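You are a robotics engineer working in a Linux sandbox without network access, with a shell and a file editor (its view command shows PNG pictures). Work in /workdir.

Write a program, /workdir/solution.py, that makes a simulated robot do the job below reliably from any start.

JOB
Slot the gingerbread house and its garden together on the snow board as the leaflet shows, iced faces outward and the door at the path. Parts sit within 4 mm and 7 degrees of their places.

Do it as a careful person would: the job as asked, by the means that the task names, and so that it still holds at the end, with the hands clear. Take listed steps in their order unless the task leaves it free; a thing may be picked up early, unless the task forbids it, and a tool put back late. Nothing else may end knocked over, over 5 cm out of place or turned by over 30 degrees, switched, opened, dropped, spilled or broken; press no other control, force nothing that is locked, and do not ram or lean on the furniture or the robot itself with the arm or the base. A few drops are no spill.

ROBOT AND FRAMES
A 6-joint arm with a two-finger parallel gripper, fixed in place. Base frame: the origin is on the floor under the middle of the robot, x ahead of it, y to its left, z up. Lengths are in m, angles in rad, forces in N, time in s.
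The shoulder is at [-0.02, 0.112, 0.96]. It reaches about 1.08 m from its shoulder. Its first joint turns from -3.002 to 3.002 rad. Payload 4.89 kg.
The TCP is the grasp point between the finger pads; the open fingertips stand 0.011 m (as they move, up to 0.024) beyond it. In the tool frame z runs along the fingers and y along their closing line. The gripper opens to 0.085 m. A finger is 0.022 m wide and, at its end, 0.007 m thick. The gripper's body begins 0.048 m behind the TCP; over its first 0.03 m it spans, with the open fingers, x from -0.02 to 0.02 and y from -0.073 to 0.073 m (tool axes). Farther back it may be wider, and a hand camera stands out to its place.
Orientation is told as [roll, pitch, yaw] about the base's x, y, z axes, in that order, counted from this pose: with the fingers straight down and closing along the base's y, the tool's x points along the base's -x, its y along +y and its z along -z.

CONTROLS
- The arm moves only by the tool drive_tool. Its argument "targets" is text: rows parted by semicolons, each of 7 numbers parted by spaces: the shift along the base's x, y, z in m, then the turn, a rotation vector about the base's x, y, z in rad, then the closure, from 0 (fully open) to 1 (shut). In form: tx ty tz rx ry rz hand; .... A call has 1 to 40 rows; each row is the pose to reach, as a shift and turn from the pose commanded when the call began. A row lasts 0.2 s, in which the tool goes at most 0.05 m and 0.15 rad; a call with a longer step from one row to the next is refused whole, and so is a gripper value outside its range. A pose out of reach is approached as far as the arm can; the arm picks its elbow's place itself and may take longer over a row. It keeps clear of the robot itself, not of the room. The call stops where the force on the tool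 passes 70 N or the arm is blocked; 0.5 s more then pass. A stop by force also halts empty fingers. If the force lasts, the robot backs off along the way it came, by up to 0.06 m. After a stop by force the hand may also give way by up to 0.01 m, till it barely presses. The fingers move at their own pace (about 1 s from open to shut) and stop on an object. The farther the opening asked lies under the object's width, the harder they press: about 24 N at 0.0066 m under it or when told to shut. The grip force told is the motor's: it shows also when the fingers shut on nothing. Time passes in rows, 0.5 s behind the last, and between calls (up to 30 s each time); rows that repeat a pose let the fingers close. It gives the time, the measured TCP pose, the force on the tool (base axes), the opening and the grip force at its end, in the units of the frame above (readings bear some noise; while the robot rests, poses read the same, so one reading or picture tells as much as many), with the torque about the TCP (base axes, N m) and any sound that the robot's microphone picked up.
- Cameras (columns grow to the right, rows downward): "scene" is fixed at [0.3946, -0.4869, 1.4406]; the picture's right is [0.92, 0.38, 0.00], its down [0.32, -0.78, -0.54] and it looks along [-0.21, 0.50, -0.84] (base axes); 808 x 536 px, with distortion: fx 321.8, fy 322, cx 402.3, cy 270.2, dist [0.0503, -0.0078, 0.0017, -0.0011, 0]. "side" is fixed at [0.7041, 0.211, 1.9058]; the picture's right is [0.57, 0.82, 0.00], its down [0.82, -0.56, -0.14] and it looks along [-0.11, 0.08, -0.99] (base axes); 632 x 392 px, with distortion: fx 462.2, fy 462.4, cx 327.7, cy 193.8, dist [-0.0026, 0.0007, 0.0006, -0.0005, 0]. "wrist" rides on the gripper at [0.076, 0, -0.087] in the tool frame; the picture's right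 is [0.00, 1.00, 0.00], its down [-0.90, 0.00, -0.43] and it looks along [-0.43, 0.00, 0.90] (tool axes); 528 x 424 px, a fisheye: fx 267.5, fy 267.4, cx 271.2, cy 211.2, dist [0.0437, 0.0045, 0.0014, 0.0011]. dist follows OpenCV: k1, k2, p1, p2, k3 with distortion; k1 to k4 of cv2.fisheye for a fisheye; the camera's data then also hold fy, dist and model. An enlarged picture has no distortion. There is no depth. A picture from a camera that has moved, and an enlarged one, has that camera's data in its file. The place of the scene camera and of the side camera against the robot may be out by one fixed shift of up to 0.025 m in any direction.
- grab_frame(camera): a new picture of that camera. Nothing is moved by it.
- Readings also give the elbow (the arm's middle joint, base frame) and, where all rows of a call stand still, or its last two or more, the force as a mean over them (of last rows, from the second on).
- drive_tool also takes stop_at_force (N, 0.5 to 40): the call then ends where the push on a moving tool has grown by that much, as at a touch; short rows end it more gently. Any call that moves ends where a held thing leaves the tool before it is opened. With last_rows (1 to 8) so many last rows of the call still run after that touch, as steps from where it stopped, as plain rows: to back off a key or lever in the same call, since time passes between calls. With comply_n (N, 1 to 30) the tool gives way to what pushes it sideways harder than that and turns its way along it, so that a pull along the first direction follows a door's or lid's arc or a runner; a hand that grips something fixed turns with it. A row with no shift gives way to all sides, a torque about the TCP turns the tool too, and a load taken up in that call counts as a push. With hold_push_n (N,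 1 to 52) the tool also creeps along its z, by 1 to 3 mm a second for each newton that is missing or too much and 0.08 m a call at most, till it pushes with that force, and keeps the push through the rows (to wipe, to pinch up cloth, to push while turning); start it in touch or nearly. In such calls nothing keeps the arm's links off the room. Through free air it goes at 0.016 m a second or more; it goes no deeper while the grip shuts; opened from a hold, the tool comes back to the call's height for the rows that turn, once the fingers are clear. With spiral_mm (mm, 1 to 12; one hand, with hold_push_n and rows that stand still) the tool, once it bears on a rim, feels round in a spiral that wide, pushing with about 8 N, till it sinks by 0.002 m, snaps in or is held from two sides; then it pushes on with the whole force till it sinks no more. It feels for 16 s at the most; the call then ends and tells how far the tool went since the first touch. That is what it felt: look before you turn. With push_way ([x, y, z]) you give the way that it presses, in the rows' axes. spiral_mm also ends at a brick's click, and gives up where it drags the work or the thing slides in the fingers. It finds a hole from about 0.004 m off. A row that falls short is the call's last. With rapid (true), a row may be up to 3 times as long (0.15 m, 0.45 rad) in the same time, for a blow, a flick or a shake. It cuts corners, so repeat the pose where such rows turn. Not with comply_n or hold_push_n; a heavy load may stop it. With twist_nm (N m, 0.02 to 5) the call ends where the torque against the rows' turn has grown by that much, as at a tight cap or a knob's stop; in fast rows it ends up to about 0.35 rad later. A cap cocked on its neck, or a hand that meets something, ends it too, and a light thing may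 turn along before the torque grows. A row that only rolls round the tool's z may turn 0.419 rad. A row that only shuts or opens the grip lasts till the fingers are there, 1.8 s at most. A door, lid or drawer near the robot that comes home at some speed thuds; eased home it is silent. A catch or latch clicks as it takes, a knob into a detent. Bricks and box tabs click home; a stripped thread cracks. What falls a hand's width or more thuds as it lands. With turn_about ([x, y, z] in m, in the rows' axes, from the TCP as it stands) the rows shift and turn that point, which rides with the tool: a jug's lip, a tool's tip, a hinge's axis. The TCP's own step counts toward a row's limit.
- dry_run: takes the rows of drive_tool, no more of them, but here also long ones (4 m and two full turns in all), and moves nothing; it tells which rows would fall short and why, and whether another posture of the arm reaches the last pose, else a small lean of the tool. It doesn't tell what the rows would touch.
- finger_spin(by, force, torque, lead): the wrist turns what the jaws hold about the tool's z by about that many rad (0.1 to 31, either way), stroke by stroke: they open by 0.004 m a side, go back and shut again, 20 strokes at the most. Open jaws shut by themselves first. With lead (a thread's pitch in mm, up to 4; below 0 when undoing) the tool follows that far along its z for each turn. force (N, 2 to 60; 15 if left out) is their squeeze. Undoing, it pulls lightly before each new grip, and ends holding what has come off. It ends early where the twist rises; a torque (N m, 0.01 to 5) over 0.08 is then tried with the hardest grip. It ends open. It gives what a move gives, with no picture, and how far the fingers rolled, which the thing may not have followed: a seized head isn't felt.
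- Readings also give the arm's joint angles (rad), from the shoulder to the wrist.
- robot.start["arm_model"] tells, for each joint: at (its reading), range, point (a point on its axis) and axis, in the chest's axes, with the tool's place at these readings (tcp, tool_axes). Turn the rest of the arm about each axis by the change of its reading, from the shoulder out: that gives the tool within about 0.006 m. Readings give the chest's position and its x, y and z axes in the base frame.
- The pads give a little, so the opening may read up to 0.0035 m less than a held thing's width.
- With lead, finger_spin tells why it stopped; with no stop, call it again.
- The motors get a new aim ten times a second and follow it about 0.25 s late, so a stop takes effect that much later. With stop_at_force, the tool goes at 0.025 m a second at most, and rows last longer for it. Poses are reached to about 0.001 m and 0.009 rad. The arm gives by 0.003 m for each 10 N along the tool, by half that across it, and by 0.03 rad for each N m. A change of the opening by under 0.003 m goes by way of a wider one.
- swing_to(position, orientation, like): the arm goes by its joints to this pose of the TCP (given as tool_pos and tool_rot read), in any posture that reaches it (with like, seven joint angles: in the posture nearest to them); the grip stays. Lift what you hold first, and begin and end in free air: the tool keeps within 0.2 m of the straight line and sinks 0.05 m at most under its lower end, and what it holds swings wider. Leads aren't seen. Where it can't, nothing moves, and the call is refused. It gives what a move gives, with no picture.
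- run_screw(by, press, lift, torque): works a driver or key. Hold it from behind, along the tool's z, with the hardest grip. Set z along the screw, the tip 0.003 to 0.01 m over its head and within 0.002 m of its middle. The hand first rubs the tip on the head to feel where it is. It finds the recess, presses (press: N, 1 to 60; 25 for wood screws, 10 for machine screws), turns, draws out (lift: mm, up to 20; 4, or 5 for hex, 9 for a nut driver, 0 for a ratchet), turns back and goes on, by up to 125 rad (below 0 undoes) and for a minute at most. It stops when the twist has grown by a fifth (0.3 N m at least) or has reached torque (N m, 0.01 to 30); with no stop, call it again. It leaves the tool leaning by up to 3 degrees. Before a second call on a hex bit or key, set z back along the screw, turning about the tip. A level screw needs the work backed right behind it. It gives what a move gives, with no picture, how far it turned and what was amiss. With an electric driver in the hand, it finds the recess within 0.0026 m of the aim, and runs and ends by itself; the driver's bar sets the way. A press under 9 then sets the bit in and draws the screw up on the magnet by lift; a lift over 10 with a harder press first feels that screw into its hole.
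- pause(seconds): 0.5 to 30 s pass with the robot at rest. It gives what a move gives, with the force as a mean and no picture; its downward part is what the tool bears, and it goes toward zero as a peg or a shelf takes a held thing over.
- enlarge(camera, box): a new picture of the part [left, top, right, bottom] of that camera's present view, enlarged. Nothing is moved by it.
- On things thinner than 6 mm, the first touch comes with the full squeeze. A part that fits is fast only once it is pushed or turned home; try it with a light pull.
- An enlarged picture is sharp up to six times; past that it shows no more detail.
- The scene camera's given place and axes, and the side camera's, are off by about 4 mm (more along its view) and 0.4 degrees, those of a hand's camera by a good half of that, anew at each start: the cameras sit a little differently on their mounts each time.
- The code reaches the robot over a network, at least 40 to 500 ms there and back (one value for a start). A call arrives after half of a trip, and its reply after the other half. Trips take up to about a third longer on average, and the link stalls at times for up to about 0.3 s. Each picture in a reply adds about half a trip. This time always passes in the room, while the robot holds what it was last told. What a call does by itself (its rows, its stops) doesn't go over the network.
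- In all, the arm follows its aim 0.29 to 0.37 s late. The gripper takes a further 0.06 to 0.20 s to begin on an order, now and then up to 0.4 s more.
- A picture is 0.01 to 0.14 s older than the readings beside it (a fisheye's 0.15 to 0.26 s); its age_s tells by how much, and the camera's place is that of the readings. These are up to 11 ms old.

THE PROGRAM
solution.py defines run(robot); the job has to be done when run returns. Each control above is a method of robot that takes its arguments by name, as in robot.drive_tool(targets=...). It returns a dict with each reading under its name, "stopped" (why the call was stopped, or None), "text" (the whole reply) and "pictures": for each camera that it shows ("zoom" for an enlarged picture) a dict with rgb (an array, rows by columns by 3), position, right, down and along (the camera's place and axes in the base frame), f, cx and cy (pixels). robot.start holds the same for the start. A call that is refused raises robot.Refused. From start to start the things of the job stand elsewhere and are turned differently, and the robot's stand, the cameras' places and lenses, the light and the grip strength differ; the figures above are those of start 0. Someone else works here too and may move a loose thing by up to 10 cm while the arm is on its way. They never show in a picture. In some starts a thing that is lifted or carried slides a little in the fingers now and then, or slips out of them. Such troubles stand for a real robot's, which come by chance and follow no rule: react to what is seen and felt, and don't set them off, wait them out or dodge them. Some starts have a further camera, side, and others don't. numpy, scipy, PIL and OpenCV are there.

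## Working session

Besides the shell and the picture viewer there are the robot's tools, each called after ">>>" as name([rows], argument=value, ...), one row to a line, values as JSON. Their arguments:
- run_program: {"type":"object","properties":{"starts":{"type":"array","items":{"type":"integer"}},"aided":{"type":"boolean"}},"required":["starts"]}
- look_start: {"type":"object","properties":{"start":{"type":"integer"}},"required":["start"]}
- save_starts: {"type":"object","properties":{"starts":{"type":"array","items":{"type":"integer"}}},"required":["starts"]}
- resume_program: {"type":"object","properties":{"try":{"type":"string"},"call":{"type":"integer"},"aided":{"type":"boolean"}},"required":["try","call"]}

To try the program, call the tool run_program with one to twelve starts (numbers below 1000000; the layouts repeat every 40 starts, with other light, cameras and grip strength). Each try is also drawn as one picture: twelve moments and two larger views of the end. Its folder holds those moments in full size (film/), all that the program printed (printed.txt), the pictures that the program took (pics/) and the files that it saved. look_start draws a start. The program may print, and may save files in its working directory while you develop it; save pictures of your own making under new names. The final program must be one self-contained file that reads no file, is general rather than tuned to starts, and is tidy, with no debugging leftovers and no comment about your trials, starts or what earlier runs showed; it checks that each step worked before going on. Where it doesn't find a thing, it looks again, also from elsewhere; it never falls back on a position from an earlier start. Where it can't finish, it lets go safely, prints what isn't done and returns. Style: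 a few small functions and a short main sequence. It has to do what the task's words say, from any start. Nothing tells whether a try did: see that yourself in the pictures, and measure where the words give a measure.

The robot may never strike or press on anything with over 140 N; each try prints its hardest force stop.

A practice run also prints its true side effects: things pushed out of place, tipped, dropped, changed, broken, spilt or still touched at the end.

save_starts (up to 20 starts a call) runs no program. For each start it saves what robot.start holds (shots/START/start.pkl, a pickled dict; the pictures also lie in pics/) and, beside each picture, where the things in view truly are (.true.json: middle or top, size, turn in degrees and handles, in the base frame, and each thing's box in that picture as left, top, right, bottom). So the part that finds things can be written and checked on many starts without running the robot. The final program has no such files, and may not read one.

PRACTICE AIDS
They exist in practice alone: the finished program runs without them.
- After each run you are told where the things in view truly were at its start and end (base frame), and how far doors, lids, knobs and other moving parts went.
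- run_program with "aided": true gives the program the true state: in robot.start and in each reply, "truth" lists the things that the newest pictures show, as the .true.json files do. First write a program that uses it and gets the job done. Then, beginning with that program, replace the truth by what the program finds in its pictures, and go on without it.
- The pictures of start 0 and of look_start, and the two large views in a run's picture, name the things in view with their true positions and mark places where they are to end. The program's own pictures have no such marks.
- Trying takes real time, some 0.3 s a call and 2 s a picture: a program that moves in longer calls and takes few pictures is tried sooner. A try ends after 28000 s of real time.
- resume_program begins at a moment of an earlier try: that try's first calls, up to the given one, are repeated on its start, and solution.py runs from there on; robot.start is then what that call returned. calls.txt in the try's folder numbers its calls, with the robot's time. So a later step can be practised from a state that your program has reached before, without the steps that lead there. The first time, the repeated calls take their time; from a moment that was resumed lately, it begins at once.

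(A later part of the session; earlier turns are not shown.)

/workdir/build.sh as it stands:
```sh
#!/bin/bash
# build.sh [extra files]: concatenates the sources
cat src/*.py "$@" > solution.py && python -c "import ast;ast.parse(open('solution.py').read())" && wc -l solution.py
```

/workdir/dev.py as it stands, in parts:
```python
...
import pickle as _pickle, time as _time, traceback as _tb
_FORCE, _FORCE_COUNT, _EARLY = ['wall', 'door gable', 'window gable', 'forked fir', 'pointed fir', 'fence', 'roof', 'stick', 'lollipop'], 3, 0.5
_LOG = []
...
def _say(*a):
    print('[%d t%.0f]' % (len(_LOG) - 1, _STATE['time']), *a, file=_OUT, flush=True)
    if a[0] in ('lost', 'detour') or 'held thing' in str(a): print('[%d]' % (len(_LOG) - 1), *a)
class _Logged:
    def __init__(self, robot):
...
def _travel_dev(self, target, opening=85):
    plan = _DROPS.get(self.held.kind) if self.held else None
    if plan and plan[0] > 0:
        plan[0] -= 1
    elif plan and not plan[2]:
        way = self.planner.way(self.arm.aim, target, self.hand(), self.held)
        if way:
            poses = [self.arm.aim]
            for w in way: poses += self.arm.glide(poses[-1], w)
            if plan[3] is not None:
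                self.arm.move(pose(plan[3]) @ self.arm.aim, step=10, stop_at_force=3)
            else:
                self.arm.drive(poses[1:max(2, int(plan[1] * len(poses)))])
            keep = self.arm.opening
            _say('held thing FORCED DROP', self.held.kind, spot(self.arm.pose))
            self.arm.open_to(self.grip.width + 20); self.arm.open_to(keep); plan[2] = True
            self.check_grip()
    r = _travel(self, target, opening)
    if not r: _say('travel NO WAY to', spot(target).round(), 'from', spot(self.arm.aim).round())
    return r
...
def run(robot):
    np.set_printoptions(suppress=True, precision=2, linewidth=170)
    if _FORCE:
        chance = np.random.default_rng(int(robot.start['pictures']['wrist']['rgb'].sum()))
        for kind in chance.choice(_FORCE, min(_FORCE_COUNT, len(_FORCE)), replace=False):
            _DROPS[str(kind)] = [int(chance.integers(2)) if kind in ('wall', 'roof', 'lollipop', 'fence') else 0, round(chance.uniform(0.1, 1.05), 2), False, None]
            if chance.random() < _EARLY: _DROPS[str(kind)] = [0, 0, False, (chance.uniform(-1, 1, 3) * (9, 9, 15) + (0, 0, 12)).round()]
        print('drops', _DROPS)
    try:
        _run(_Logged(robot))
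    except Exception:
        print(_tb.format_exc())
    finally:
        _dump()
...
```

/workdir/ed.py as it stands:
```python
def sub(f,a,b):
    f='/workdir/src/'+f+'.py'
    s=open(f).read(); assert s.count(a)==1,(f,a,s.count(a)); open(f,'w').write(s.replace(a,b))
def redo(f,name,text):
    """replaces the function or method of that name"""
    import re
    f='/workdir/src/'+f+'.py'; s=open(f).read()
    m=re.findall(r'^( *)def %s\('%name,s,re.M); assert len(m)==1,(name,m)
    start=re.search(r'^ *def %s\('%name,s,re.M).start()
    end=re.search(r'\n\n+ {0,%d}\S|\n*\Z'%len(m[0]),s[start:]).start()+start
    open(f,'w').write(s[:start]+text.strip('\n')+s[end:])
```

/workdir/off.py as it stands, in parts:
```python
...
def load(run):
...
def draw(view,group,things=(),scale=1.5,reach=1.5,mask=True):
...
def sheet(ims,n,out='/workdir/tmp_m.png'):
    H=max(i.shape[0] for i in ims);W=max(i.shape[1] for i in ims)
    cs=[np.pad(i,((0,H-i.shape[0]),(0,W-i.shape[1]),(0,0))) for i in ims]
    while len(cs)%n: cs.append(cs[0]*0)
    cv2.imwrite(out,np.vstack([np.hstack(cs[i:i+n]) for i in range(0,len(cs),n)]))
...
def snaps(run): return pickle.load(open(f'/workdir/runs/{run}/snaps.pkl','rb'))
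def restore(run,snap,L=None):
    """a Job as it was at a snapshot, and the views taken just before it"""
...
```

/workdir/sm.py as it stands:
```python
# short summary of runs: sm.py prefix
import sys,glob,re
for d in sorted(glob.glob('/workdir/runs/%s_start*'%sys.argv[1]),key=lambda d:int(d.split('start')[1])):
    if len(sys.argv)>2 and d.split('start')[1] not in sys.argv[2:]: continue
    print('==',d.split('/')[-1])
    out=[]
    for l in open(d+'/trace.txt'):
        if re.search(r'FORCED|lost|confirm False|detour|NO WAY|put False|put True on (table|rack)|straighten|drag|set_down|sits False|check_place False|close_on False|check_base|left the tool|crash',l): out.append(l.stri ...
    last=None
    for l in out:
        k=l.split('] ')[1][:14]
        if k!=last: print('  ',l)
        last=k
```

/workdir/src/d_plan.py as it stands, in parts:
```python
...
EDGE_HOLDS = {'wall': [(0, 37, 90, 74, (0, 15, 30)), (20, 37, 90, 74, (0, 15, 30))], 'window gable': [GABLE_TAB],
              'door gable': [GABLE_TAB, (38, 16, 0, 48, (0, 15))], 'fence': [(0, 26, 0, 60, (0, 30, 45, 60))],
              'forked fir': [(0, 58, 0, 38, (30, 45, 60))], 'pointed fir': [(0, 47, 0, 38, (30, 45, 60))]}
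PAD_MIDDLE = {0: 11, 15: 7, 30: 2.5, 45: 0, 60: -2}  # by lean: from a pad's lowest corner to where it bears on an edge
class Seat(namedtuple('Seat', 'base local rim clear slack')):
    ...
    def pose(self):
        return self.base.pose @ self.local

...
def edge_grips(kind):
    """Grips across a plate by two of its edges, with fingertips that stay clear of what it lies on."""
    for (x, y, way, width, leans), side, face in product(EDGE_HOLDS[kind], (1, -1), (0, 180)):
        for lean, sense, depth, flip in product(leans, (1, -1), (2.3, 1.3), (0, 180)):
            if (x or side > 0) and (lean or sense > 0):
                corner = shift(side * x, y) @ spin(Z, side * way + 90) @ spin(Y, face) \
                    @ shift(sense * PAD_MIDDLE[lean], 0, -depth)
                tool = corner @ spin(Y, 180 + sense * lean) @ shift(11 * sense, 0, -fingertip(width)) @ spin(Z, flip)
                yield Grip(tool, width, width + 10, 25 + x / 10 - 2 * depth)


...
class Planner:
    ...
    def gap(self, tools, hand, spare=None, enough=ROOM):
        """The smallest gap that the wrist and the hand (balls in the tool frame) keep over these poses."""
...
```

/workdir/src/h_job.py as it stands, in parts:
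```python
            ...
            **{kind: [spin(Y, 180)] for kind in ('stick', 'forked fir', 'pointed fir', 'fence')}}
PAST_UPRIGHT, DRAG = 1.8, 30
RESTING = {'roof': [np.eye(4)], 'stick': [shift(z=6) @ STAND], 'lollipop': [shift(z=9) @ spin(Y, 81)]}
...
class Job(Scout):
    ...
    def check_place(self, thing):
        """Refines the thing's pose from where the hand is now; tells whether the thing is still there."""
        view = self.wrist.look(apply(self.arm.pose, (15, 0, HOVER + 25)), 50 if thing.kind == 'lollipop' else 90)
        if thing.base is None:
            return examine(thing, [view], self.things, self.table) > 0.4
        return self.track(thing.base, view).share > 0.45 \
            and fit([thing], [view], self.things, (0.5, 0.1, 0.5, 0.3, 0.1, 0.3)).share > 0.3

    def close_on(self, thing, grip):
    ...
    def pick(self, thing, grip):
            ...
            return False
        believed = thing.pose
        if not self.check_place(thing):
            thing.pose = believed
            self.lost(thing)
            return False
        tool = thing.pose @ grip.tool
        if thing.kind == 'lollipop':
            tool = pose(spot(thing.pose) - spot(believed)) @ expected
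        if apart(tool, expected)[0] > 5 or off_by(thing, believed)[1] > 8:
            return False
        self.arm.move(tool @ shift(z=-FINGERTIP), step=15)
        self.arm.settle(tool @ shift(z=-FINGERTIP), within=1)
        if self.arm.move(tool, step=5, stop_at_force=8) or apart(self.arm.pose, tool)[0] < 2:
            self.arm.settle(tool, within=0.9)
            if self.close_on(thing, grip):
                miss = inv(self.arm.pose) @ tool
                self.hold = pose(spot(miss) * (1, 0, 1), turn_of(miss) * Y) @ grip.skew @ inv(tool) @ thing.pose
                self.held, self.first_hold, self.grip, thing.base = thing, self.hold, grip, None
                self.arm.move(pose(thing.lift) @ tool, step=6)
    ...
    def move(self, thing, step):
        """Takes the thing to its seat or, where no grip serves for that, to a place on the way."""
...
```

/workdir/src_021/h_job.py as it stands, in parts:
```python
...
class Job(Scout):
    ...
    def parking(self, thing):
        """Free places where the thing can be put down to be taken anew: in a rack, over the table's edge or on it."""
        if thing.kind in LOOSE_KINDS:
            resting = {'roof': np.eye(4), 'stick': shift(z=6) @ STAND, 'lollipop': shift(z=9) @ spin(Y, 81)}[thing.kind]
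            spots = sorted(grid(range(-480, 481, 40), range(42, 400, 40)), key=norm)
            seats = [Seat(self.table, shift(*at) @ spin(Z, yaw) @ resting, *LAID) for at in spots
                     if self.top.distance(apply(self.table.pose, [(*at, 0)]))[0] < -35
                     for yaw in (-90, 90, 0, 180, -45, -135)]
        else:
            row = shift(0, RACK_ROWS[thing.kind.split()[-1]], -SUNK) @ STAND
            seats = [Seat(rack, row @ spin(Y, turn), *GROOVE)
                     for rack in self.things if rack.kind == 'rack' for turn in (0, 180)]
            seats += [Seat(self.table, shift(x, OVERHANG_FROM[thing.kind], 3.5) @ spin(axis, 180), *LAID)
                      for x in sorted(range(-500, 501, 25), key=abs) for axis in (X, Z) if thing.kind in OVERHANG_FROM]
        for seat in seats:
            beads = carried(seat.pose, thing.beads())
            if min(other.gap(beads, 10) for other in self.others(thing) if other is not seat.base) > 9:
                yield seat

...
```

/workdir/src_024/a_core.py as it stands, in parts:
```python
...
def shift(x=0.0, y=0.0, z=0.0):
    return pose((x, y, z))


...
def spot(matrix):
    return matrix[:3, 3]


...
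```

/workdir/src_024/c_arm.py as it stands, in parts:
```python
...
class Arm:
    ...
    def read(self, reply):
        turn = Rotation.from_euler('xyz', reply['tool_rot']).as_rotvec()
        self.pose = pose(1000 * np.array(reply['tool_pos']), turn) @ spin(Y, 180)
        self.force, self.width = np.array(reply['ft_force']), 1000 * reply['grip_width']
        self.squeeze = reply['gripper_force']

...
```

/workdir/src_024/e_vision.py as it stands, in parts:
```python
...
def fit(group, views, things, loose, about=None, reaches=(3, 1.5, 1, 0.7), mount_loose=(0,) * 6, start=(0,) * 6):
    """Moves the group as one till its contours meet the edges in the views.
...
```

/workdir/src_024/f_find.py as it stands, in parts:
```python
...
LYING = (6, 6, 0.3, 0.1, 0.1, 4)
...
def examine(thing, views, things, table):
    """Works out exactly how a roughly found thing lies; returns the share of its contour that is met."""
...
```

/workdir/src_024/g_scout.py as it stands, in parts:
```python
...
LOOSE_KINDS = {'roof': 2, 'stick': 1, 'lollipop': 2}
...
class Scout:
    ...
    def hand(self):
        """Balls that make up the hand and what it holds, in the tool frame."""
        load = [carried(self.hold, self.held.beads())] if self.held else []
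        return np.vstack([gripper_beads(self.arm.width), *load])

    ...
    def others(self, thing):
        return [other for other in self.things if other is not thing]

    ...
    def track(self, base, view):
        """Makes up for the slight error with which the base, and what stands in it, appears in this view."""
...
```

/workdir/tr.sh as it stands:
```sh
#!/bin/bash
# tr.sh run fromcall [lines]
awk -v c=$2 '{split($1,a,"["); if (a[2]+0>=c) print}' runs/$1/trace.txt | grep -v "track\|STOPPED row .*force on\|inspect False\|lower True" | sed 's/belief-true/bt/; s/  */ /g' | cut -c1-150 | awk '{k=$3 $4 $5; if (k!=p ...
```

```bash
cd /workdir; ./tr.sh 028_start1 30 14; grep -h -B6 "left the" runs/028_start0/trace.txt | grep -v track | sed 's/  */ /g' | cut -c1-140 | head -24; cat runs/028_start0/res.txt | head -9
```

```text
[32 t66] check_place False moved [-0.09 -0. 0.03] [-0. 0.01 -0. ] bt [-0.4 -0.5 0.8] tilt 0
[37 t75] check_base moved [ 0.1 -0.29 0. ] [ 0. 0. -0.01]
[53 t118] confirm True forked fir [713.5 536.6 784.3] yaw -93.4 bt [-0.5 -0.4 1.3] tilt 0
[53 t118] lost found forked fir [713.5 536.6 784.3] yaw -93.4 z-axis [-1. 0.06 0. ] y-axis [0.01 0.01 1. ] bt [-0.5 -0.4 1.3] tilt 0 cpu 12
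[56 t122] check_place True moved [ 0.48 -0.06 2.5 ] [0.01 1.13 0.01] bt [-3. -0.7 1.2] tilt 0
[60 t130] showing_pose from hover [0. 0.] cpu 0.1
[61 t133] drive_tool STOPPED row 10: the held thing left the tool; the command [] [0.9, -3.4, 1.0]
[79 t178] confirm True forked fir [727.7 352.2 760.2] yaw -126.0 bt [-0.3 0.2 1.2] tilt 90
[79 t178] lost found forked fir [727.7 352.2 760.2] yaw -126.0 z-axis [0. 0. 1.] y-axis [ 0.81 -0.59 -0. ] bt [-0.3 0.2 1.2] tilt 90 cpu 10
[82 t184] check_place True moved [-0.51 1.18 0.05] [-0. 0. -0.11] bt [ 0.9 -0.2 1.3] tilt 90
[88 t193] showing_pose from hover [70. 45.] cpu 1.0
[91 t197] check_hold met 0.91 moved [ 0. -0.21 -0.18] [-0.06 -0.05 0.18] w 50.0 sq 11.1 bt [-0.2 -0.3 1.6] tilt 45
[94 t202] check_hold met 0.87 moved [-0.1 0. -0.34] [ 0.09 0.12 -0.05] w 50.0 sq 11.0 bt [-0.8 -0. 0.7] tilt 0
[94 t202] showing_pose from hover [130. 45.] cpu 0.2
[85 t202] showing_pose from hover [70. 45.] cpu 0.9
[88 t206] check_hold met 0.89 moved [0.01 0.53 0.4 ] [-0.07 -0.01 -0.22] w 49.7 sq 9.0 belief-true [0. 0.4 1.4] tilt 45
[91 t211] check_hold met 0.87 moved [0.04 0.04 0.23] [-0.01 0.03 -0.04] w 49.7 sq 9.3 belief-true [-0.4 0.5 1.2] tilt 0
[91 t211] showing_pose from hover [ 70. 174.] cpu 0.1
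[92 t218] drive_tool STOPPED row 20: the held thing left the tool; the command [] [-0.2, 0.1, 1.1]
--
[197 t418] check_hold met 0.82 moved [-0.01 -0.05 0.14] [0.18 0.04 0.01] w 50.0 sq 9.5 belief-true [-0.2 -0.3 1.7] tilt 90
[197 t418] sits True [-0.66 -0.06 0.84] [ 0.21 -0.2 0.36] belief-true [-0.2 -0.3 1.7] tilt 90
[199 t423] put True on table
[202 t427] check_place True moved [-0.31 -0.18 0.11] [-0.01 0. 0.29] belief-true [-0.6 -0.1 0.8] tilt 90
[206 t435] showing_pose from hover [ 70. 139.] cpu 0.7
[207 t437] drive_tool STOPPED row 4: the held thing left the tool; the commande [] [-0.7, 1.6, 1.0]
--
[235 t497] check_hold met 0.77 moved [ 0.44 2.06 -12.8 ] [13.22 0.4 0.66] w 38.0 sq 11.5 belief-true [ 0.4 -0.5 1.5] tilt 47
[239 t506] check_hold met 0.85 moved [-0.06 -0.04 0.07] [-0.17 -0.06 -0.04] w 38.0 sq 11.6 belief-true [-0.5 0.6 1.3] tilt 0
[239 t506] showing_pose from hover [70. 49.] cpu 0.8
[242 t513] check_hold met 0.85 moved [ 0.04 -0.09 -0.16] [ 0.17 -0.28 0.01] w 38.0 sq 11.4 belief-true [0.5 0.3 1.5] tilt 47
[243 t518] drive_tool STOPPED row 11: the held thing left the tool; the command [] [0.4, 1.0, -0.6]
--
[374 t788] check_hold met 0.71 moved [ 0.04 -0.08 0.04] [ 0.02 -0.07 0.04] w 50.1 sq 12.4 belief-true [-0.3 -1.1 0.7] tilt 90
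[374 t788] sits True [ 0.58 -0.66 0.91] [ 0.1 -0.01 0.4 ] belief-true [-0.3 -1.1 0.7] tilt 90
[376 t792] put True on table
[379 t796] check_place True moved [ 0.66 -1.69 -0.17] [ 0.02 -0. 0.26] belief-true [-0.5 -0. 0.6] tilt 90
[383 t803] showing_pose from hover [172. 0.] cpu 0.1
fork tier 0 lean 45 depth 2.3 under 4.3 nopick
fork tier 1 lean 45 depth 2.3 under 3.5 sq 9 ok 0.9 0.3
fork tier 1 lean 45 depth 2.3 under 3.5 sq 9 DROP back
fork tier 1 lean 30 depth 3.3 under 3.5 sq 9 ok 0.2 0.4
fork tier 1 lean 30 depth 3.3 under 3.5 sq 9 ok 0.4 0.1
fork tier 1 lean 30 depth 3.3 under 3.5 sq 9 ok 0.3 0.1
fork tier 0 lean 45 depth 3.3 under 3.5 sq 9 DROP carry
fork tier 0 lean 30 depth 2.3 under 4.3 sq 11 ok 12.9 13.1
fork tier 0 lean 30 depth 2.3 under 4.3 sq 11 DROP back
```

```bash
cd /workdir; cat > e1.py <<'E'
from ed import *
sub('d_plan',"""              'forked fir': [(0, 58, 0, 38, (30, 45, 60))], 'pointed fir': [(0, 47, 0, 38, (30, 45, 60))]}""",
"""              'forked fir': [(0, 58, 0, 38, ()), (0, 37, 0, 49.6, (0, 30, 45, 60))],
              'pointed fir': [(0, 47, 0, 38, (45, 60)), (0, 26, 0, 49.6, (0, 30, 45, 60))]}""")
sub('d_plan',"25 + x / 10 - 2 * depth)","25 + x / 10 + y / 5 - 2 * depth)")
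sub('h_job','''        if thing.base is None:
            return examine(thing, [view], self.things, self.table) > 0.4
        return self.track(thing.base, view).share > 0.45 \\
            and fit([thing], [view], self.things, (0.5, 0.1, 0.5, 0.3, 0.1, 0.3)).share > 0.3
''','''        if thing.kind in LOOSE_KINDS:
            return examine(thing, [view], self.things, self.table) > 0.4
        if thing.base is None:
            return fit([thing], [view], self.things, (0.7,) * 6, reaches=(4, 3, 1.5, 1)).share > 0.4
        self.track(thing.base, view)
        return fit([thing], [view], self.things, (0.5, 0.1, 0.5, 0.3, 0.1, 0.3)).share > 0.3
''')
sub('h_job','''            tool = pose(spot(thing.pose) - spot(believed)) @ expected
''','''            tool = pose(spot(thing.pose) - spot(believed)) @ expected
        if thing.kind in EDGE_HOLDS and grip.width > 10 and abs(thing.pose[2, 2]) > 0.7:
            tool = shift(z=-BRUSH) @ tool
''')
sub('h_job',"PAST_UPRIGHT, DRAG = 1.8, 30","PAST_UPRIGHT, DRAG, BRUSH = 1.8, 30, 1.2")
E
python e1.py; grep -n "def check_place" -A12 src/h_job.py; grep -n "def examine(" -A16 src/f_find.py
```

```text
140:    def check_place(self, thing):
141-        """Refines the thing's pose from where the hand is now; tells whether the thing is still there."""
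142-        view = self.wrist.look(apply(self.arm.pose, (15, 0, HOVER + 25)), 50 if thing.kind == 'lollipop' else 90)
143-        if thing.kind in LOOSE_KINDS:
144-            return examine(thing, [view], self.things, self.table) > 0.4
145-        if thing.base is None:
146-            return fit([thing], [view], self.things, (0.7,) * 6, reaches=(4, 3, 1.5, 1)).share > 0.4
147-        self.track(thing.base, view)
148-        return fit([thing], [view], self.things, (0.5, 0.1, 0.5, 0.3, 0.1, 0.3)).share > 0.3
149-
150-    def close_on(self, thing, grip):
151-        """Shuts the fingers, gently on the brittle firs; tells whether they hold the thing."""
152-        self.arm.open_to(grip.width - (3.5 if 'fir' in thing.kind else 5))
96:def examine(thing, views, things, table):
97-    """Works out exactly how a roughly found thing lies; returns the share of its contour that is met."""
98-    others = [other for other in things if other is not thing]
99-    level = pose(thing.middle())
100-    if thing.kind == 'lollipop':
101-        return examine_lollipop(thing, views, others, table).share
102-    if thing.kind == 'stick':
103-        return fit([thing], views, others, (6, 6, 3, 0.1, 0.1, 4), level, (6, 3, 1.5, 1)).share
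104-    if thing.kind != 'roof':
105-        return fit([thing], views, others, LYING, level, (6, 3, 1.5, 1)).share
106-    panel = Thing('panel', thing.pose)
107-    fit([panel], views, others, LYING, level, (6, 3, 1.5))
108-    thing.pose = panel.pose
109-    turn_roof(thing, views, others)
110-    return fit([thing], views, others, LYING, level, (1.5, 1)).share
111-
112-
```

```bash
cd /workdir; cat > e1.py <<'E'
from ed import *
sub('h_job','''        if thing.kind in LOOSE_KINDS:
            return examine(thing, [view], self.things, self.table) > 0.4
        if thing.base is None:
            return fit([thing], [view], self.things, (0.7,) * 6, reaches=(4, 3, 1.5, 1)).share > 0.4
        self.track(thing.base, view)
        return fit([thing], [view], self.things, (0.5, 0.1, 0.5, 0.3, 0.1, 0.3)).share > 0.3
''','''        if thing.base:
            self.track(thing.base, view)
            return fit([thing], [view], self.things, (0.5, 0.1, 0.5, 0.3, 0.1, 0.3)).share > 0.3
        if thing.kind in LOOSE_KINDS:
            return examine(thing, [view], self.things, self.table) > 0.4
        return fit([thing], [view], self.things, (0.7,) * 6, reaches=(4, 3, 1.5, 1)).share > 0.4
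''')
sub('f_find','''    if thing.kind != 'roof':
        return fit([thing], views, others, LYING, level, (6, 3, 1.5, 1)).share
''','')
sub('f_find','how a roughly found thing lies;','how a roughly found roof, stick or lollipop lies;')
sub('f_find','returns the share of its contour that is met."""\n    others','gives the share of its contour met."""\n    others')
E
python e1.py; python - <<'E'
s=open('dev.py').read()
s=s.replace("_FORCE, _FORCE_COUNT, _EARLY = ['wall', 'door gable', 'window gable', 'forked fir', 'pointed fir', 'fence', 'roof', 'stick', 'lollipop'], 3, 0.5","_FORCE, _FORCE_COUNT, _EARLY = ['wall', 'door gable', 'window gable', 'forked fir', 'pointed fir', 'fence', 'roof', 'stick', 'lollipop'], 4, 0.3")
s=s.replace("    if a[0] in ('lost', 'detour') or 'held thing' in str(a): print('[%d]' % (len(_LOG) - 1), *a)\n","")
s=s.replace("        print('drops', _DROPS)\n","")
# tip the tool a little at a forced drop, so that the thing does not land on its edge every time
s=s.replace("            keep = self.arm.opening\n","""            tip = self.arm.aim @ pose(turn=np.random.default_rng(len(_LOG)).normal(0, 0.09, 3))
            if self.planner.gap([tip], self.hand(), self.held) > 3: self.arm.move(tip)
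            keep = self.arm.opening
""")
open('dev.py','w').write(s)
E
./build.sh dev.py
```

```text
1936 solution.py
```

>>> run_program(starts=[66,68,70,71,72,73], aided=true)

```text
start 66: the program ran to its end; ended at 1362 s after 693 calls; force stops 0; side effects: none; picture: runs/029_start66/film.png
truly, at the start (base frame, m): gingerbread side wall middle [0.526, 0.525, 0.782], turned -97.0 degrees; gingerbread door gable middle [0.576, 0.519, 0.801], turned -97.0 degrees; gingerbread roof panel middle [0.569, 0.722, 0.752], turned 109.0 degrees; gingerbread fence middle [0.427, 0.537, 0.767], turned -97.0 degrees; forked fir half middle [0.477, 0.531, 0.783], turned -97.0 degrees; red lollipop middle [0.702, 0.441, 0.746], turned -49.0 degrees; gingerbread side wall middle [0.656, -0.03, 0.782], turned -93.0 degrees; gingerbread window gable middle [0.706, -0.032, 0.801], turned -93.0 degrees; gingerbread roof panel middle [0.651, -0.24, 0.752], turned -142.0 degrees; gingerbread fence middle [0.556, -0.025, 0.767], turned -93.0 degrees; pointed fir half middle [0.606, -0.027, 0.785], turned -93.0 degrees; red lollipop middle [0.465, -0.238, 0.746], turned 16.0 degrees; peppermint stick middle [0.539, -0.18, 0.754], turned -4.0 degrees; grooved snow board middle [0.59, 0.25, 0.748], turned -90.0 degrees; biscuit rack middle [0.631, -0.028, 0.748], turned -93.0 degrees; leaflet middle [0.868, 0.291, 0.873], turned -90.0 degrees
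truly, at the end (base frame, m): gingerbread side wall middle [0.624, 0.314, 0.782], turned -180.0 degrees; gingerbread door gable middle [0.577, 0.272, 0.812], turned -90.0 degrees; gingerbread roof panel middle [0.624, 0.316, 0.841], turned 90.0 degrees; gingerbread fence middle [0.508, 0.348, 0.767], turned 90.0 degrees; forked fir half middle [0.58, 0.153, 0.783], turned -90.0 degrees; red lollipop middle [0.507, 0.297, 0.773], turned -9.0 degrees; gingerbread side wall middle [0.624, 0.23, 0.782], turned 0.0 degrees; gingerbread window gable middle [0.671, 0.272, 0.812], turned 90.0 degrees; gingerbread roof panel middle [0.625, 0.228, 0.841], turned -90.0 degrees; gingerbread fence middle [0.508, 0.198, 0.767], turned -89.0 degrees; pointed fir half middle [0.581, 0.154, 0.796], turned 180.0 degrees; red lollipop middle [0.507, 0.247, 0.772], turned 75.0 degrees; peppermint stick middle [0.624, 0.272, 0.874], turned 90.0 degrees; grooved snow board middle [0.59, 0.25, 0.748], turned -90.0 degrees; biscuit rack middle [0.502, 0.528, 0.748], turned -97.0 degrees; leaflet middle [0.868, 0.291, 0.873], turned -90.0 degrees

start 68: the program ran to its end; ended at 1180 s after 591 calls; force stops 0; side effects: none; picture: runs/029_start68/film.png
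truly, at the start (base frame, m): gingerbread side wall middle [0.663, 0.54, 0.782], turned -90.0 degrees; gingerbread door gable middle [0.713, 0.54, 0.801], turned -90.0 degrees; gingerbread roof panel middle [0.711, 0.784, 0.752], turned -152.0 degrees; gingerbread fence middle [0.563, 0.54, 0.767], turned -90.0 degrees; forked fir half middle [0.613, 0.54, 0.783], turned -90.0 degrees; red lollipop middle [0.656, 0.679, 0.746], turned 59.0 degrees; gingerbread side wall middle [0.689, 0.067, 0.782], turned -88.0 degrees; gingerbread window gable middle [0.739, 0.069, 0.801], turned -88.0 degrees; gingerbread roof panel middle [0.804, -0.13, 0.752], turned 33.0 degrees; gingerbread fence middle [0.589, 0.064, 0.767], turned -88.0 degrees; pointed fir half middle [0.639, 0.066, 0.785], turned -88.0 degrees; red lollipop middle [0.535, 0.388, 0.746], turned 161.0 degrees; peppermint stick middle [0.645, -0.092, 0.754], turned 23.0 degrees
truly, at the end (base frame, m): gingerbread side wall middle [0.724, 0.364, 0.782], turned -180.0 degrees; gingerbread door gable middle [0.677, 0.322, 0.812], turned -90.0 degrees; gingerbread roof panel middle [0.724, 0.366, 0.841], turned 90.0 degrees; gingerbread fence middle [0.608, 0.397, 0.767], turned -90.0 degrees; forked fir half middle [0.68, 0.202, 0.783], turned -90.0 degrees; red lollipop middle [0.609, 0.348, 0.773], turned -93.0 degrees; gingerbread side wall middle [0.724, 0.28, 0.782], turned 0.0 degrees; gingerbread window gable middle [0.771, 0.322, 0.812], turned 90.0 degrees; gingerbread roof panel middle [0.724, 0.278, 0.841], turned -90.0 degrees; gingerbread fence middle [0.608, 0.246, 0.767], turned -90.0 degrees; pointed fir half middle [0.68, 0.202, 0.796], turned 0.0 degrees; red lollipop middle [0.609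, 0.298, 0.772], turned 165.0 degrees; peppermint stick middle [0.724, 0.322, 0.874], turned 90.0 degrees; grooved snow board middle [0.69, 0.3, 0.748], turned -90.0 degrees; biscuit rack middle [0.664, 0.067, 0.748], turned -88.0 degrees; biscuit rack middle [0.638, 0.54, 0.748], turned -90.0 degrees

start 70: the program ran to its end; ended at 1290 s after 670 calls; force stops 0; side effects: none; picture: runs/029_start70/film.png
truly, at the start (base frame, m): gingerbread side wall middle [0.779, 0.419, 0.782], turned -99.0 degrees; gingerbread door gable middle [0.828, 0.412, 0.801], turned -99.0 degrees; gingerbread roof panel middle [0.648, 0.635, 0.752], turned -45.0 degrees; gingerbread fence middle [0.68, 0.434, 0.767], turned -99.0 degrees; forked fir half middle [0.729, 0.427, 0.783], turned -99.0 degrees; red lollipop middle [0.594, 0.119, 0.746], turned 174.0 degrees; gingerbread side wall middle [0.699, -0.081, 0.782], turned -89.0 degrees; gingerbread window gable middle [0.749, -0.079, 0.801], turned -89.0 degrees; gingerbread roof panel middle [0.825, -0.291, 0.752], turned -95.0 degrees; gingerbread fence middle [0.599, -0.083, 0.767], turned -89.0 degrees; pointed fir half middle [0.649, -0.082, 0.785], turned -89.0 degrees; red lollipop middle [0.832, -0.108, 0.746], turned -99.0 degrees; peppermint stick middle [0.631, -0.285, 0.754], turned -30.0 degrees; grooved snow board middle [0.74, 0.15, 0.748], turned -90.0 degrees; biscuit rack middle [0.674, -0.081, 0.748], turned -89.0 degrees; biscuit rack middle [0.754, 0.423, 0.748], turned -99.0 degrees
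truly, at the end (base frame, m): gingerbread side wall middle [0.775, 0.214, 0.782], turned -180.0 degrees; gingerbread door gable middle [0.728, 0.172, 0.812], turned -90.0 degrees; gingerbread roof panel middle [0.774, 0.216, 0.841], turned 90.0 degrees; gingerbread fence middle [0.658, 0.247, 0.767], turned -90.0 degrees; forked fir half middle [0.73, 0.054, 0.783], turned -90.0 degrees; red lollipop middle [0.658, 0.199, 0.772], turned 166.0 degrees; gingerbread side wall middle [0.775, 0.13, 0.782], turned 0.0 degrees; gingerbread window gable middle [0.822, 0.172, 0.812], turned 90.0 degrees; gingerbread roof panel middle [0.774, 0.128, 0.841], turned -90.0 degrees; gingerbread fence middle [0.658, 0.098, 0.767], turned -90.0 degrees; pointed fir half middle [0.731, 0.053, 0.796], turned 0.0 degrees; red lollipop middle [0.657, 0.146, 0.772], turned -179.0 degrees; peppermint stick middle [0.774, 0.172, 0.874], turned 90.0 degrees; grooved snow board middle [0.74, 0.15, 0.748], turned -90.0 degrees; biscuit rack middle [0.674, -0.081, 0.748], turned -89.0 degrees; leaflet middle [1.033, 0.032, 0.873], turned -102.0 degrees

start 71: the program ran to its end; ended at 1022 s after 355 calls; force stops 0; side effects: none; picture: runs/029_start71/film.png
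truly, at the start (base frame, m): gingerbread side wall middle [0.745, 0.442, 0.782], turned -90.0 degrees; gingerbread door gable middle [0.795, 0.442, 0.801], turned -90.0 degrees; gingerbread roof panel middle [0.858, 0.653, 0.752], turned 7.0 degrees; gingerbread fence middle [0.645, 0.441, 0.767], turned -90.0 degrees; forked fir half middle [0.695, 0.442, 0.783], turned -90.0 degrees; red lollipop middle [0.7, 0.567, 0.746], turned 108.0 degrees; gingerbread side wall middle [0.8, -0.043, 0.782], turned -90.0 degrees; gingerbread window gable middle [0.85, -0.043, 0.801], turned -90.0 degrees; gingerbread roof panel middle [0.911, -0.205, 0.752], turned -94.0 degrees; gingerbread fence middle [0.7, -0.043, 0.767], turned -90.0 degrees; pointed fir half middle [0.75, -0.043, 0.785], turned -90.0 degrees; red lollipop middle [0.946, 0.046, 0.746], turned 101.0 degrees; peppermint stick middle [0.625, -0.197, 0.754], turned 18.0 degrees; wooden rest middle [0.625, -0.197, 0.747], turned 18.0 degrees; biscuit rack middle [0.775, -0.043, 0.748], turned -90.0 degrees
truly, at the end (base frame, m): gingerbread side wall middle [0.735, 0.416, 0.759], turned -91.0 degrees; gingerbread door gable middle [0.8, 0.443, 0.801], turned -90.0 degrees; gingerbread roof panel middle [0.858, 0.653, 0.752], turned 7.0 degrees; gingerbread fence middle [0.645, 0.441, 0.767], turned -90.0 degrees; forked fir half middle [0.691, 0.442, 0.784], turned -90.0 degrees; red lollipop middle [0.7, 0.567, 0.746], turned 108.0 degrees; gingerbread side wall middle [0.8, -0.043, 0.782], turned -90.0 degrees; gingerbread window gable middle [0.85, -0.043, 0.801], turned -90.0 degrees; gingerbread roof panel middle [0.911, -0.205, 0.752], turned -94.0 degrees; gingerbread fence middle [0.7, -0.043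, 0.767], turned -90.0 degrees; pointed fir half middle [0.75, -0.043, 0.785], turned -90.0 degrees; red lollipop middle [0.946, 0.046, 0.746], turned 101.0 degrees; peppermint stick middle [0.625, -0.197, 0.754], turned 18.0 degrees; biscuit rack middle [0.72, 0.442, 0.748], turned -90.0 degrees; grooved snow board middle [0.79, 0.2, 0.748], turned -90.0 degrees
Stopped, because the wall could not be put in its place.
Not done: wall, wall, window gable, door gable, roof, roof, stick, forked fir, pointed fir, lollipop, lollipop, fence, fence

start 72: the program ran to its end; ended at 1433 s after 710 calls; force stops 0; side effects: none; picture: runs/029_start72/film.png
truly, at the start (base frame, m): gingerbread side wall middle [0.74, 0.526, 0.782], turned -94.0 degrees; gingerbread door gable middle [0.789, 0.522, 0.801], turned -94.0 degrees; gingerbread roof panel middle [0.615, 0.739, 0.752], turned 73.0 degrees; gingerbread fence middle [0.64, 0.533, 0.767], turned -94.0 degrees; forked fir half middle [0.69, 0.53, 0.783], turned -94.0 degrees; red lollipop middle [0.559, 0.574, 0.746], turned 124.0 degrees; gingerbread side wall middle [0.646, 0.012, 0.782], turned -87.0 degrees; gingerbread window gable middle [0.696, 0.015, 0.801], turned -87.0 degrees; gingerbread roof panel middle [0.793, -0.228, 0.752], turned 18.0 degrees; gingerbread fence middle [0.546, 0.006, 0.767], turned -87.0 degrees; pointed fir half middle [0.596, 0.009, 0.785], turned -87.0 degrees; red lollipop middle [0.821, 0.042, 0.746], turned 176.0 degrees; peppermint stick middle [0.561, -0.183, 0.754], turned -13.0 degrees; grooved snow board middle [0.69, 0.25, 0.748], turned -90.0 degrees; biscuit rack middle [0.621, 0.011, 0.748], turned -87.0 degrees
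truly, at the end (base frame, m): gingerbread side wall middle [0.723, 0.313, 0.782], turned 180.0 degrees; gingerbread door gable middle [0.676, 0.271, 0.812], turned -90.0 degrees; gingerbread roof panel middle [0.723, 0.315, 0.841], turned 90.0 degrees; gingerbread fence middle [0.608, 0.347, 0.767], turned 90.0 degrees; forked fir half middle [0.68, 0.153, 0.783], turned -90.0 degrees; red lollipop middle [0.609, 0.297, 0.772], turned 121.0 degrees; gingerbread side wall middle [0.723, 0.229, 0.782], turned 0.0 degrees; gingerbread window gable middle [0.77, 0.271, 0.812], turned 90.0 degrees; gingerbread roof panel middle [0.722, 0.227, 0.841], turned -90.0 degrees; gingerbread fence middle [0.608, 0.198, 0.767], turned -90.0 degrees; pointed fir half middle [0.68, 0.153, 0.796], turned 180.0 degrees; red lollipop middle [0.608, 0.246, 0.772], turned 166.0 degrees; peppermint stick middle [0.724, 0.271, 0.874], turned -90.0 degrees; grooved snow board middle [0.69, 0.25, 0.748], turned -90.0 degrees; biscuit rack middle [0.621, 0.011, 0.748], turned -87.0 degrees; biscuit rack middle [0.715, 0.528, 0.748], turned -94.0 degrees

start 73: the program ran to its end; ended at 133 s after 59 calls; force stops 0; side effects: none; picture: runs/029_start73/film.png
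truly, at the start (base frame, m): gingerbread side wall middle [0.693, 0.434, 0.782], turned -76.0 degrees; gingerbread door gable middle [0.741, 0.446, 0.801], turned -76.0 degrees; gingerbread roof panel middle [0.869, 0.515, 0.752], turned -15.0 degrees; gingerbread fence middle [0.596, 0.41, 0.767], turned -76.0 degrees; forked fir half middle [0.644, 0.422, 0.783], turned -76.0 degrees; red lollipop middle [0.571, 0.251, 0.746], turned -67.0 degrees; gingerbread side wall middle [0.807, -0.121, 0.782], turned -99.0 degrees; gingerbread window gable middle [0.856, -0.129, 0.801], turned -99.0 degrees; gingerbread roof panel middle [0.81, -0.324, 0.752], turned 101.0 degrees; gingerbread fence middle [0.708, -0.104, 0.767], turned -99.0 degrees; pointed fir half middle [0.758, -0.113, 0.785], turned -99.0 degrees; red lollipop middle [0.893, 0.204, 0.746], turned -71.0 degrees; peppermint stick middle [0.636, -0.222, 0.754], turned 6.0 degrees; wooden rest middle [0.636, -0.222, 0.747], turned 6.0 degrees
truly, at the end (base frame, m): gingerbread side wall middle [0.686, 0.428, 0.759], turned -74.0 degrees; gingerbread door gable middle [0.741, 0.446, 0.801], turned -76.0 degrees; gingerbread roof panel middle [0.869, 0.515, 0.752], turned -15.0 degrees; gingerbread fence middle [0.596, 0.41, 0.767], turned -76.0 degrees; forked fir half middle [0.644, 0.422, 0.783], turned -76.0 degrees; red lollipop middle [0.571, 0.251, 0.746], turned -67.0 degrees; gingerbread side wall middle [0.807, -0.121, 0.782], turned -99.0 degrees; gingerbread window gable middle [0.856, -0.129, 0.801], turned -99.0 degrees; gingerbread roof panel middle [0.81, -0.324, 0.752], turned 101.0 degrees; gingerbread fence middle [0.708, -0.104, 0.767], turned -99.0 degrees; pointed fir half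 middle [0.758, -0.113, 0.785], turned -99.0 degrees; red lollipop middle [0.893, 0.204, 0.746], turned -71.0 degrees; peppermint stick middle [0.636, -0.222, 0.754], turned 6.0 degrees; biscuit rack middle [0.669, 0.428, 0.748], turned -76.0 degrees; grooved snow board middle [0.74, 0.15, 0.748], turned -90.0 degrees
Stopped, because the wall cannot be taken where it is.
Not done: wall, wall, window gable, door gable, roof, roof, stick, forked fir, pointed fir, lollipop, lollipop, fence, fence
```

```bash
cd /workdir; python sm.py 029 71 73 | cut -c1-170 | head -30; python sm.py 029 66 68 70 72 | grep "==\|lost\|left\|drag\|set_down\|False" | sed 's/z-axis.*tilt/tilt/; s/drive_tool STOPPED//; s/  */ /g' | cut -c1-100 | head -50; cat > v4.py <<'E'
# draws the last views of a run with the fit of the last lost thing: v4.py run [call]
exec(open('off.py').read())
ims=[]
for a in sys.argv[1:]:
    run_,*c=a.split(':'); L=load(run_); s=[s for s in snaps(run_) if s['label']=='lost' and (not c or s['call']<=int(c[0]))][-1]
    job,V=restore(run_,s,L); t=job.things[-1]
    ims+=[draw(v,[t],job.others(t),scale=480/v.rgb.shape[1]) for v in V[:1]]
sheet(ims,min(len(ims),3))
E
python v4.py 029_start71 029_start73
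```

```text
== 029_start71
   [42 t88] held thing FORCED DROP wall [760.  406.9 971.9]
   [62 t140] lost found wall [751.6 415.  759.7] yaw -90.9 z-axis [0. 0. 1.] y-axis [ 1.   -0.02 -0.  ] belief-true [-0.4  0.   0.7] tilt 90 cpu 11
   [62 t140] detour wall [751.6 415.  759.7] yaw -90.9: NONE cpu 0.0
   [86 t216] lost found wall [734.3 415.5 759.8] yaw -91.0 z-axis [0. 0. 1.] y-axis [ 1.   -0.02 -0.  ] belief-true [-0.7 -0.5  0.8] tilt 90 cpu 10
   [86 t216] drag held thing True moved [-17.   0.   0.]
   [86 t216] detour wall [734.3 415.5 759.8] yaw -91.0: NONE cpu 0.0
   [112 t295] lost found wall [734.4 415.3 759.8] yaw -91.0 z-axis [0. 0. 1.] y-axis [ 1.   -0.02 -0.  ] belief-true [-0.6 -0.7  0.8] tilt 90 cpu 11
   [112 t295] detour wall [734.4 415.3 759.8] yaw -91.0: NONE cpu 0.0
   [140 t376] lost found wall [734.3 415.5 759.8] yaw -91.0 z-axis [0. 0. 1.] y-axis [ 1.   -0.02 -0.  ] belief-true [-0.7 -0.5  0.8] tilt 90 cpu 11
   [140 t376] detour wall [734.3 415.5 759.8] yaw -91.0: NONE cpu 0.0
   [166 t455] lost found wall [734.3 415.6 759.7] yaw -91.0 z-axis [0. 0. 1.] y-axis [ 1.   -0.02 -0.  ] belief-true [-0.7 -0.4  0.7] tilt 90 cpu 12
   [166 t455] detour wall [734.3 415.6 759.7] yaw -91.0: NONE cpu 0.0
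   [193 t535] lost found wall [734.3 415.4 760. ] yaw -91.0 z-axis [-0.  0.  1.] y-axis [ 1.   -0.02  0.  ] belief-true [-0.7 -0.6  1. ] tilt 90 cpu 11
   [193 t535] detour wall [734.3 415.4 760. ] yaw -91.0: NONE cpu 0.0
   [220 t616] lost found wall [734.5 415.4 759.9] yaw -91.0 z-axis [0. 0. 1.] y-axis [ 1.   -0.02 -0.  ] belief-true [-0.5 -0.6  0.9] tilt 90 cpu 11
   [220 t616] detour wall [734.5 415.4 759.9] yaw -91.0: NONE cpu 0.0
   [247 t696] lost found wall [734.5 415.5 759.7] yaw -91.0 z-axis [0. 0. 1.] y-axis [ 1.   -0.02 -0.  ] belief-true [-0.5 -0.5  0.7] tilt 90 cpu 11
   [247 t696] detour wall [734.5 415.5 759.7] yaw -91.0: NONE cpu 0.0
   [274 t777] lost found wall [734.4 415.5 759.8] yaw -91.0 z-axis [0. 0. 1.] y-axis [ 1.   -0.02 -0.  ] belief-true [-0.6 -0.5  0.8] tilt 90 cpu 11
   [274 t777] detour wall [734.4 415.5 759.8] yaw -91.0: NONE cpu 0.0
   [301 t857] lost found wall [734.4 415.3 760. ] yaw -91.0 z-axis [0. 0. 1.] y-axis [ 1.   -0.02 -0.  ] belief-true [-0.6 -0.7  1. ] tilt 90 cpu 11
   [301 t857] detour wall [734.4 415.3 760. ] yaw -91.0: NONE cpu 0.0
   [327 t938] lost found wall [734.5 415.5 759.7] yaw -91.0 z-axis [-0.  0.  1.] y-axis [ 1.   -0.02  0.  ] belief-true [-0.5 -0.5  0.7] tilt 90 cpu 12
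   [327 t938] detour wall [734.5 415.5 759.7] yaw -91.0: NONE cpu 0.0
   [354 t1019] lost found wall [734.3 415.5 759.7] yaw -91.0 z-axis [0. 0. 1.] y-axis [ 1.   -0.02 -0.  ] belief-true [-0.7 -0.5  0.7] tilt 90 cpu 11
== 029_start73
   [38 t78] held thing FORCED DROP wall [701.9 435.7 875.8]
   [58 t129] lost found wall [686.9 428.8 759.5] yaw -74.5 z-axis [ 0.  0. -1.] y-axis [-0.96 -0.27 -0.  ] belief-true [0.9 0.8 0.5] tilt 90 cpu 11
   [58 t129] detour wall [686.9 428.8 759.5] yaw -74.5: NONE cpu 0.0
== 029_start66
 [155 t289] check_place False moved [ 0.95 -0.71 -0.04] [ 0.01 -0.01 -179.2 ] belief-true [88.9 31.7
 [172 t341] lost found roof [480.5 691.9 743.6] yaw 109.1 tilt 0 cpu 20
 [259 t511] lost found stick [504.3 -51.4 746.9] yaw -101.6 tilt 90 cpu 7
 [378 t765] lost found lollipop [466. 326.2 749.5] yaw -105.9 tilt 81 cpu 44
 [430 t864] sits False [-2.35 -2.15 0.63] [ 3.04 -3.32 -0. ] belief-true [0.1 0.1 0.9] tilt 4
 [474 t948] sits False [-0.75 3.16 0.33] [-4.43 -1.05 -0. ] belief-true [0.3 0.3 0.6] tilt 5
 [529 t1066] lost found fence [460.1 252.4 753.3] yaw 158.2 tilt 84 cpu 10
 [652 t1287] sits False [ 4.11 -0.63 -0.13] [0.89 5.82 0. ] belief-true [-0.2 -0. 0.2] tilt 6
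 [675 t1329] sits False [ 4.11 -1.85 0.15] [ 2.59 5.81 -0. ] belief-true [0.3 0.7 0.5] tilt 7
== 029_start68
 [185 t370] lost found roof [660.4 665.6 759.2] yaw -145.9 tilt 12 cpu 21
 [284 t576] lost found stick [659.2 165.3 762.9] yaw 112.2 tilt 90 cpu 8
 [377 t750] lost found pointed fir [677.3 71.3 757.9] yaw 91.0 tilt 90 cpu 9
 [444 t908] lost found lollipop [696.4 710.4 749.5] yaw -117.3 tilt 81 cpu 36
== 029_start70
 [59 t126] lost found wall [778.2 416.8 782.1] yaw -98.6 tilt 0 cpu 11
 [183 t363] lost found door gable [793.3 329.8 760.3] yaw -42.5 tilt 90 cpu 13
 [331 t661] lost found stick [ 632. -284.3 755.5] yaw 61.7 tilt 90 cpu 7
 [428 t833] lost found pointed fir [681.7 -79.8 758.2] yaw 104.5 tilt 90 cpu 9
 [535 t1040] sits False [ 1.27 -2.98 0.86] [ 4.21 1.79 -0. ] belief-true [ 0.3 -0.2 1.7] tilt 4
== 029_start72
 [59 t130] lost found wall [697.7 406.7 759.9] yaw -124.9 tilt 90 cpu 11
 [216 t437] lost found door gable [738.4 410.5 812.5] yaw -117.9 tilt 0 cpu 13
 [402 t814] lost found pointed fir [523.2 214.9 743.6] yaw -179.0 tilt 90 cpu 10
 [410 t828] row 6: the held thing left the tool; the commande [] [0.1, -0.5, 0.3]
 [428 t876] lost found pointed fir [522.3 218.4 743.3] yaw 1.6 tilt 90 cpu 9
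 [565 t1149] lost found fence [588. 576.4 743.9] yaw -40.1 tilt 90 cpu 8
 [588 t1207] lost found fence [564.3 595.1 744.2] yaw -40.1 tilt 90 cpu 8
 [588 t1207] drag held thing True moved [-24. 19. 0.]
```

View /workdir/tmp_m.png

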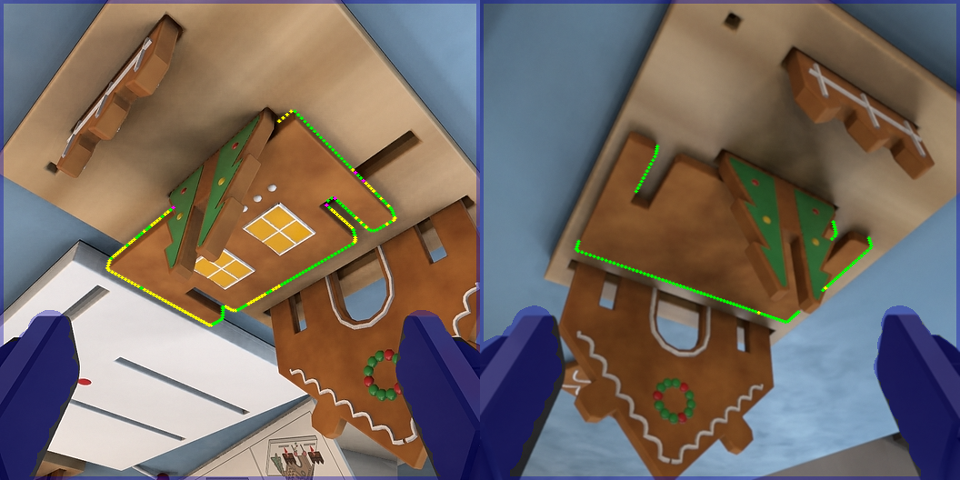

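```bash
cd /workdir; ls; wc -l src/*.py; cat build.sh; cat src/dev.py
```

```text
build.sh
cal0.npy
dev.py
e1.py
ed.py
feas.py
geo.py
grid.py
lib0.py
mkres.py
mont.py
o1.txt
o2.txt
o_res.py
off.py
pics
probe1.py
probe2.py
probe3.py
probe4.py
probe5.py
runs
shots
show.py
sm.py
solution.py
src
src_018
src_021
src_024
start0
t1.py
t10.py
t11.py
t12.py
t13.py
t14.py
t15.py
t16.py
t17.py
t18.py
t19.py
t2.py
t20.py
t21.py
t22.py
t23.py
t24.py
t25.py
t26.py
t27.py
t28.py
t29.py
t3.py
t30.py
t31.py
t32.py
t33.py
t34.py
t35.py
t36.py
t37.py
t38.py
t39.py
t4.py
t40.py
t41.py
t42.py
t43.py
t44.py
t5.py
t6.py
t7.py
t8.py
t9.py
tab.py
tmp_m.png
tmp_n.png
tr.sh
v1.py
v2.py
v3.py
v4.py
   79 src/a_core.py
  231 src/b_shapes.py
  140 src/c_arm.py
  194 src/d_plan.py
  290 src/e_vision.py
  194 src/f_find.py
  233 src/g_scout.py
  437 src/h_job.py
 1798 total
#!/bin/bash
# build.sh [extra files]: concatenates the sources
cat src/*.py "$@" > solution.py && python -c "import ast;ast.parse(open('solution.py').read())" && wc -l solution.pycat: src/dev.py: No such file or directory
```

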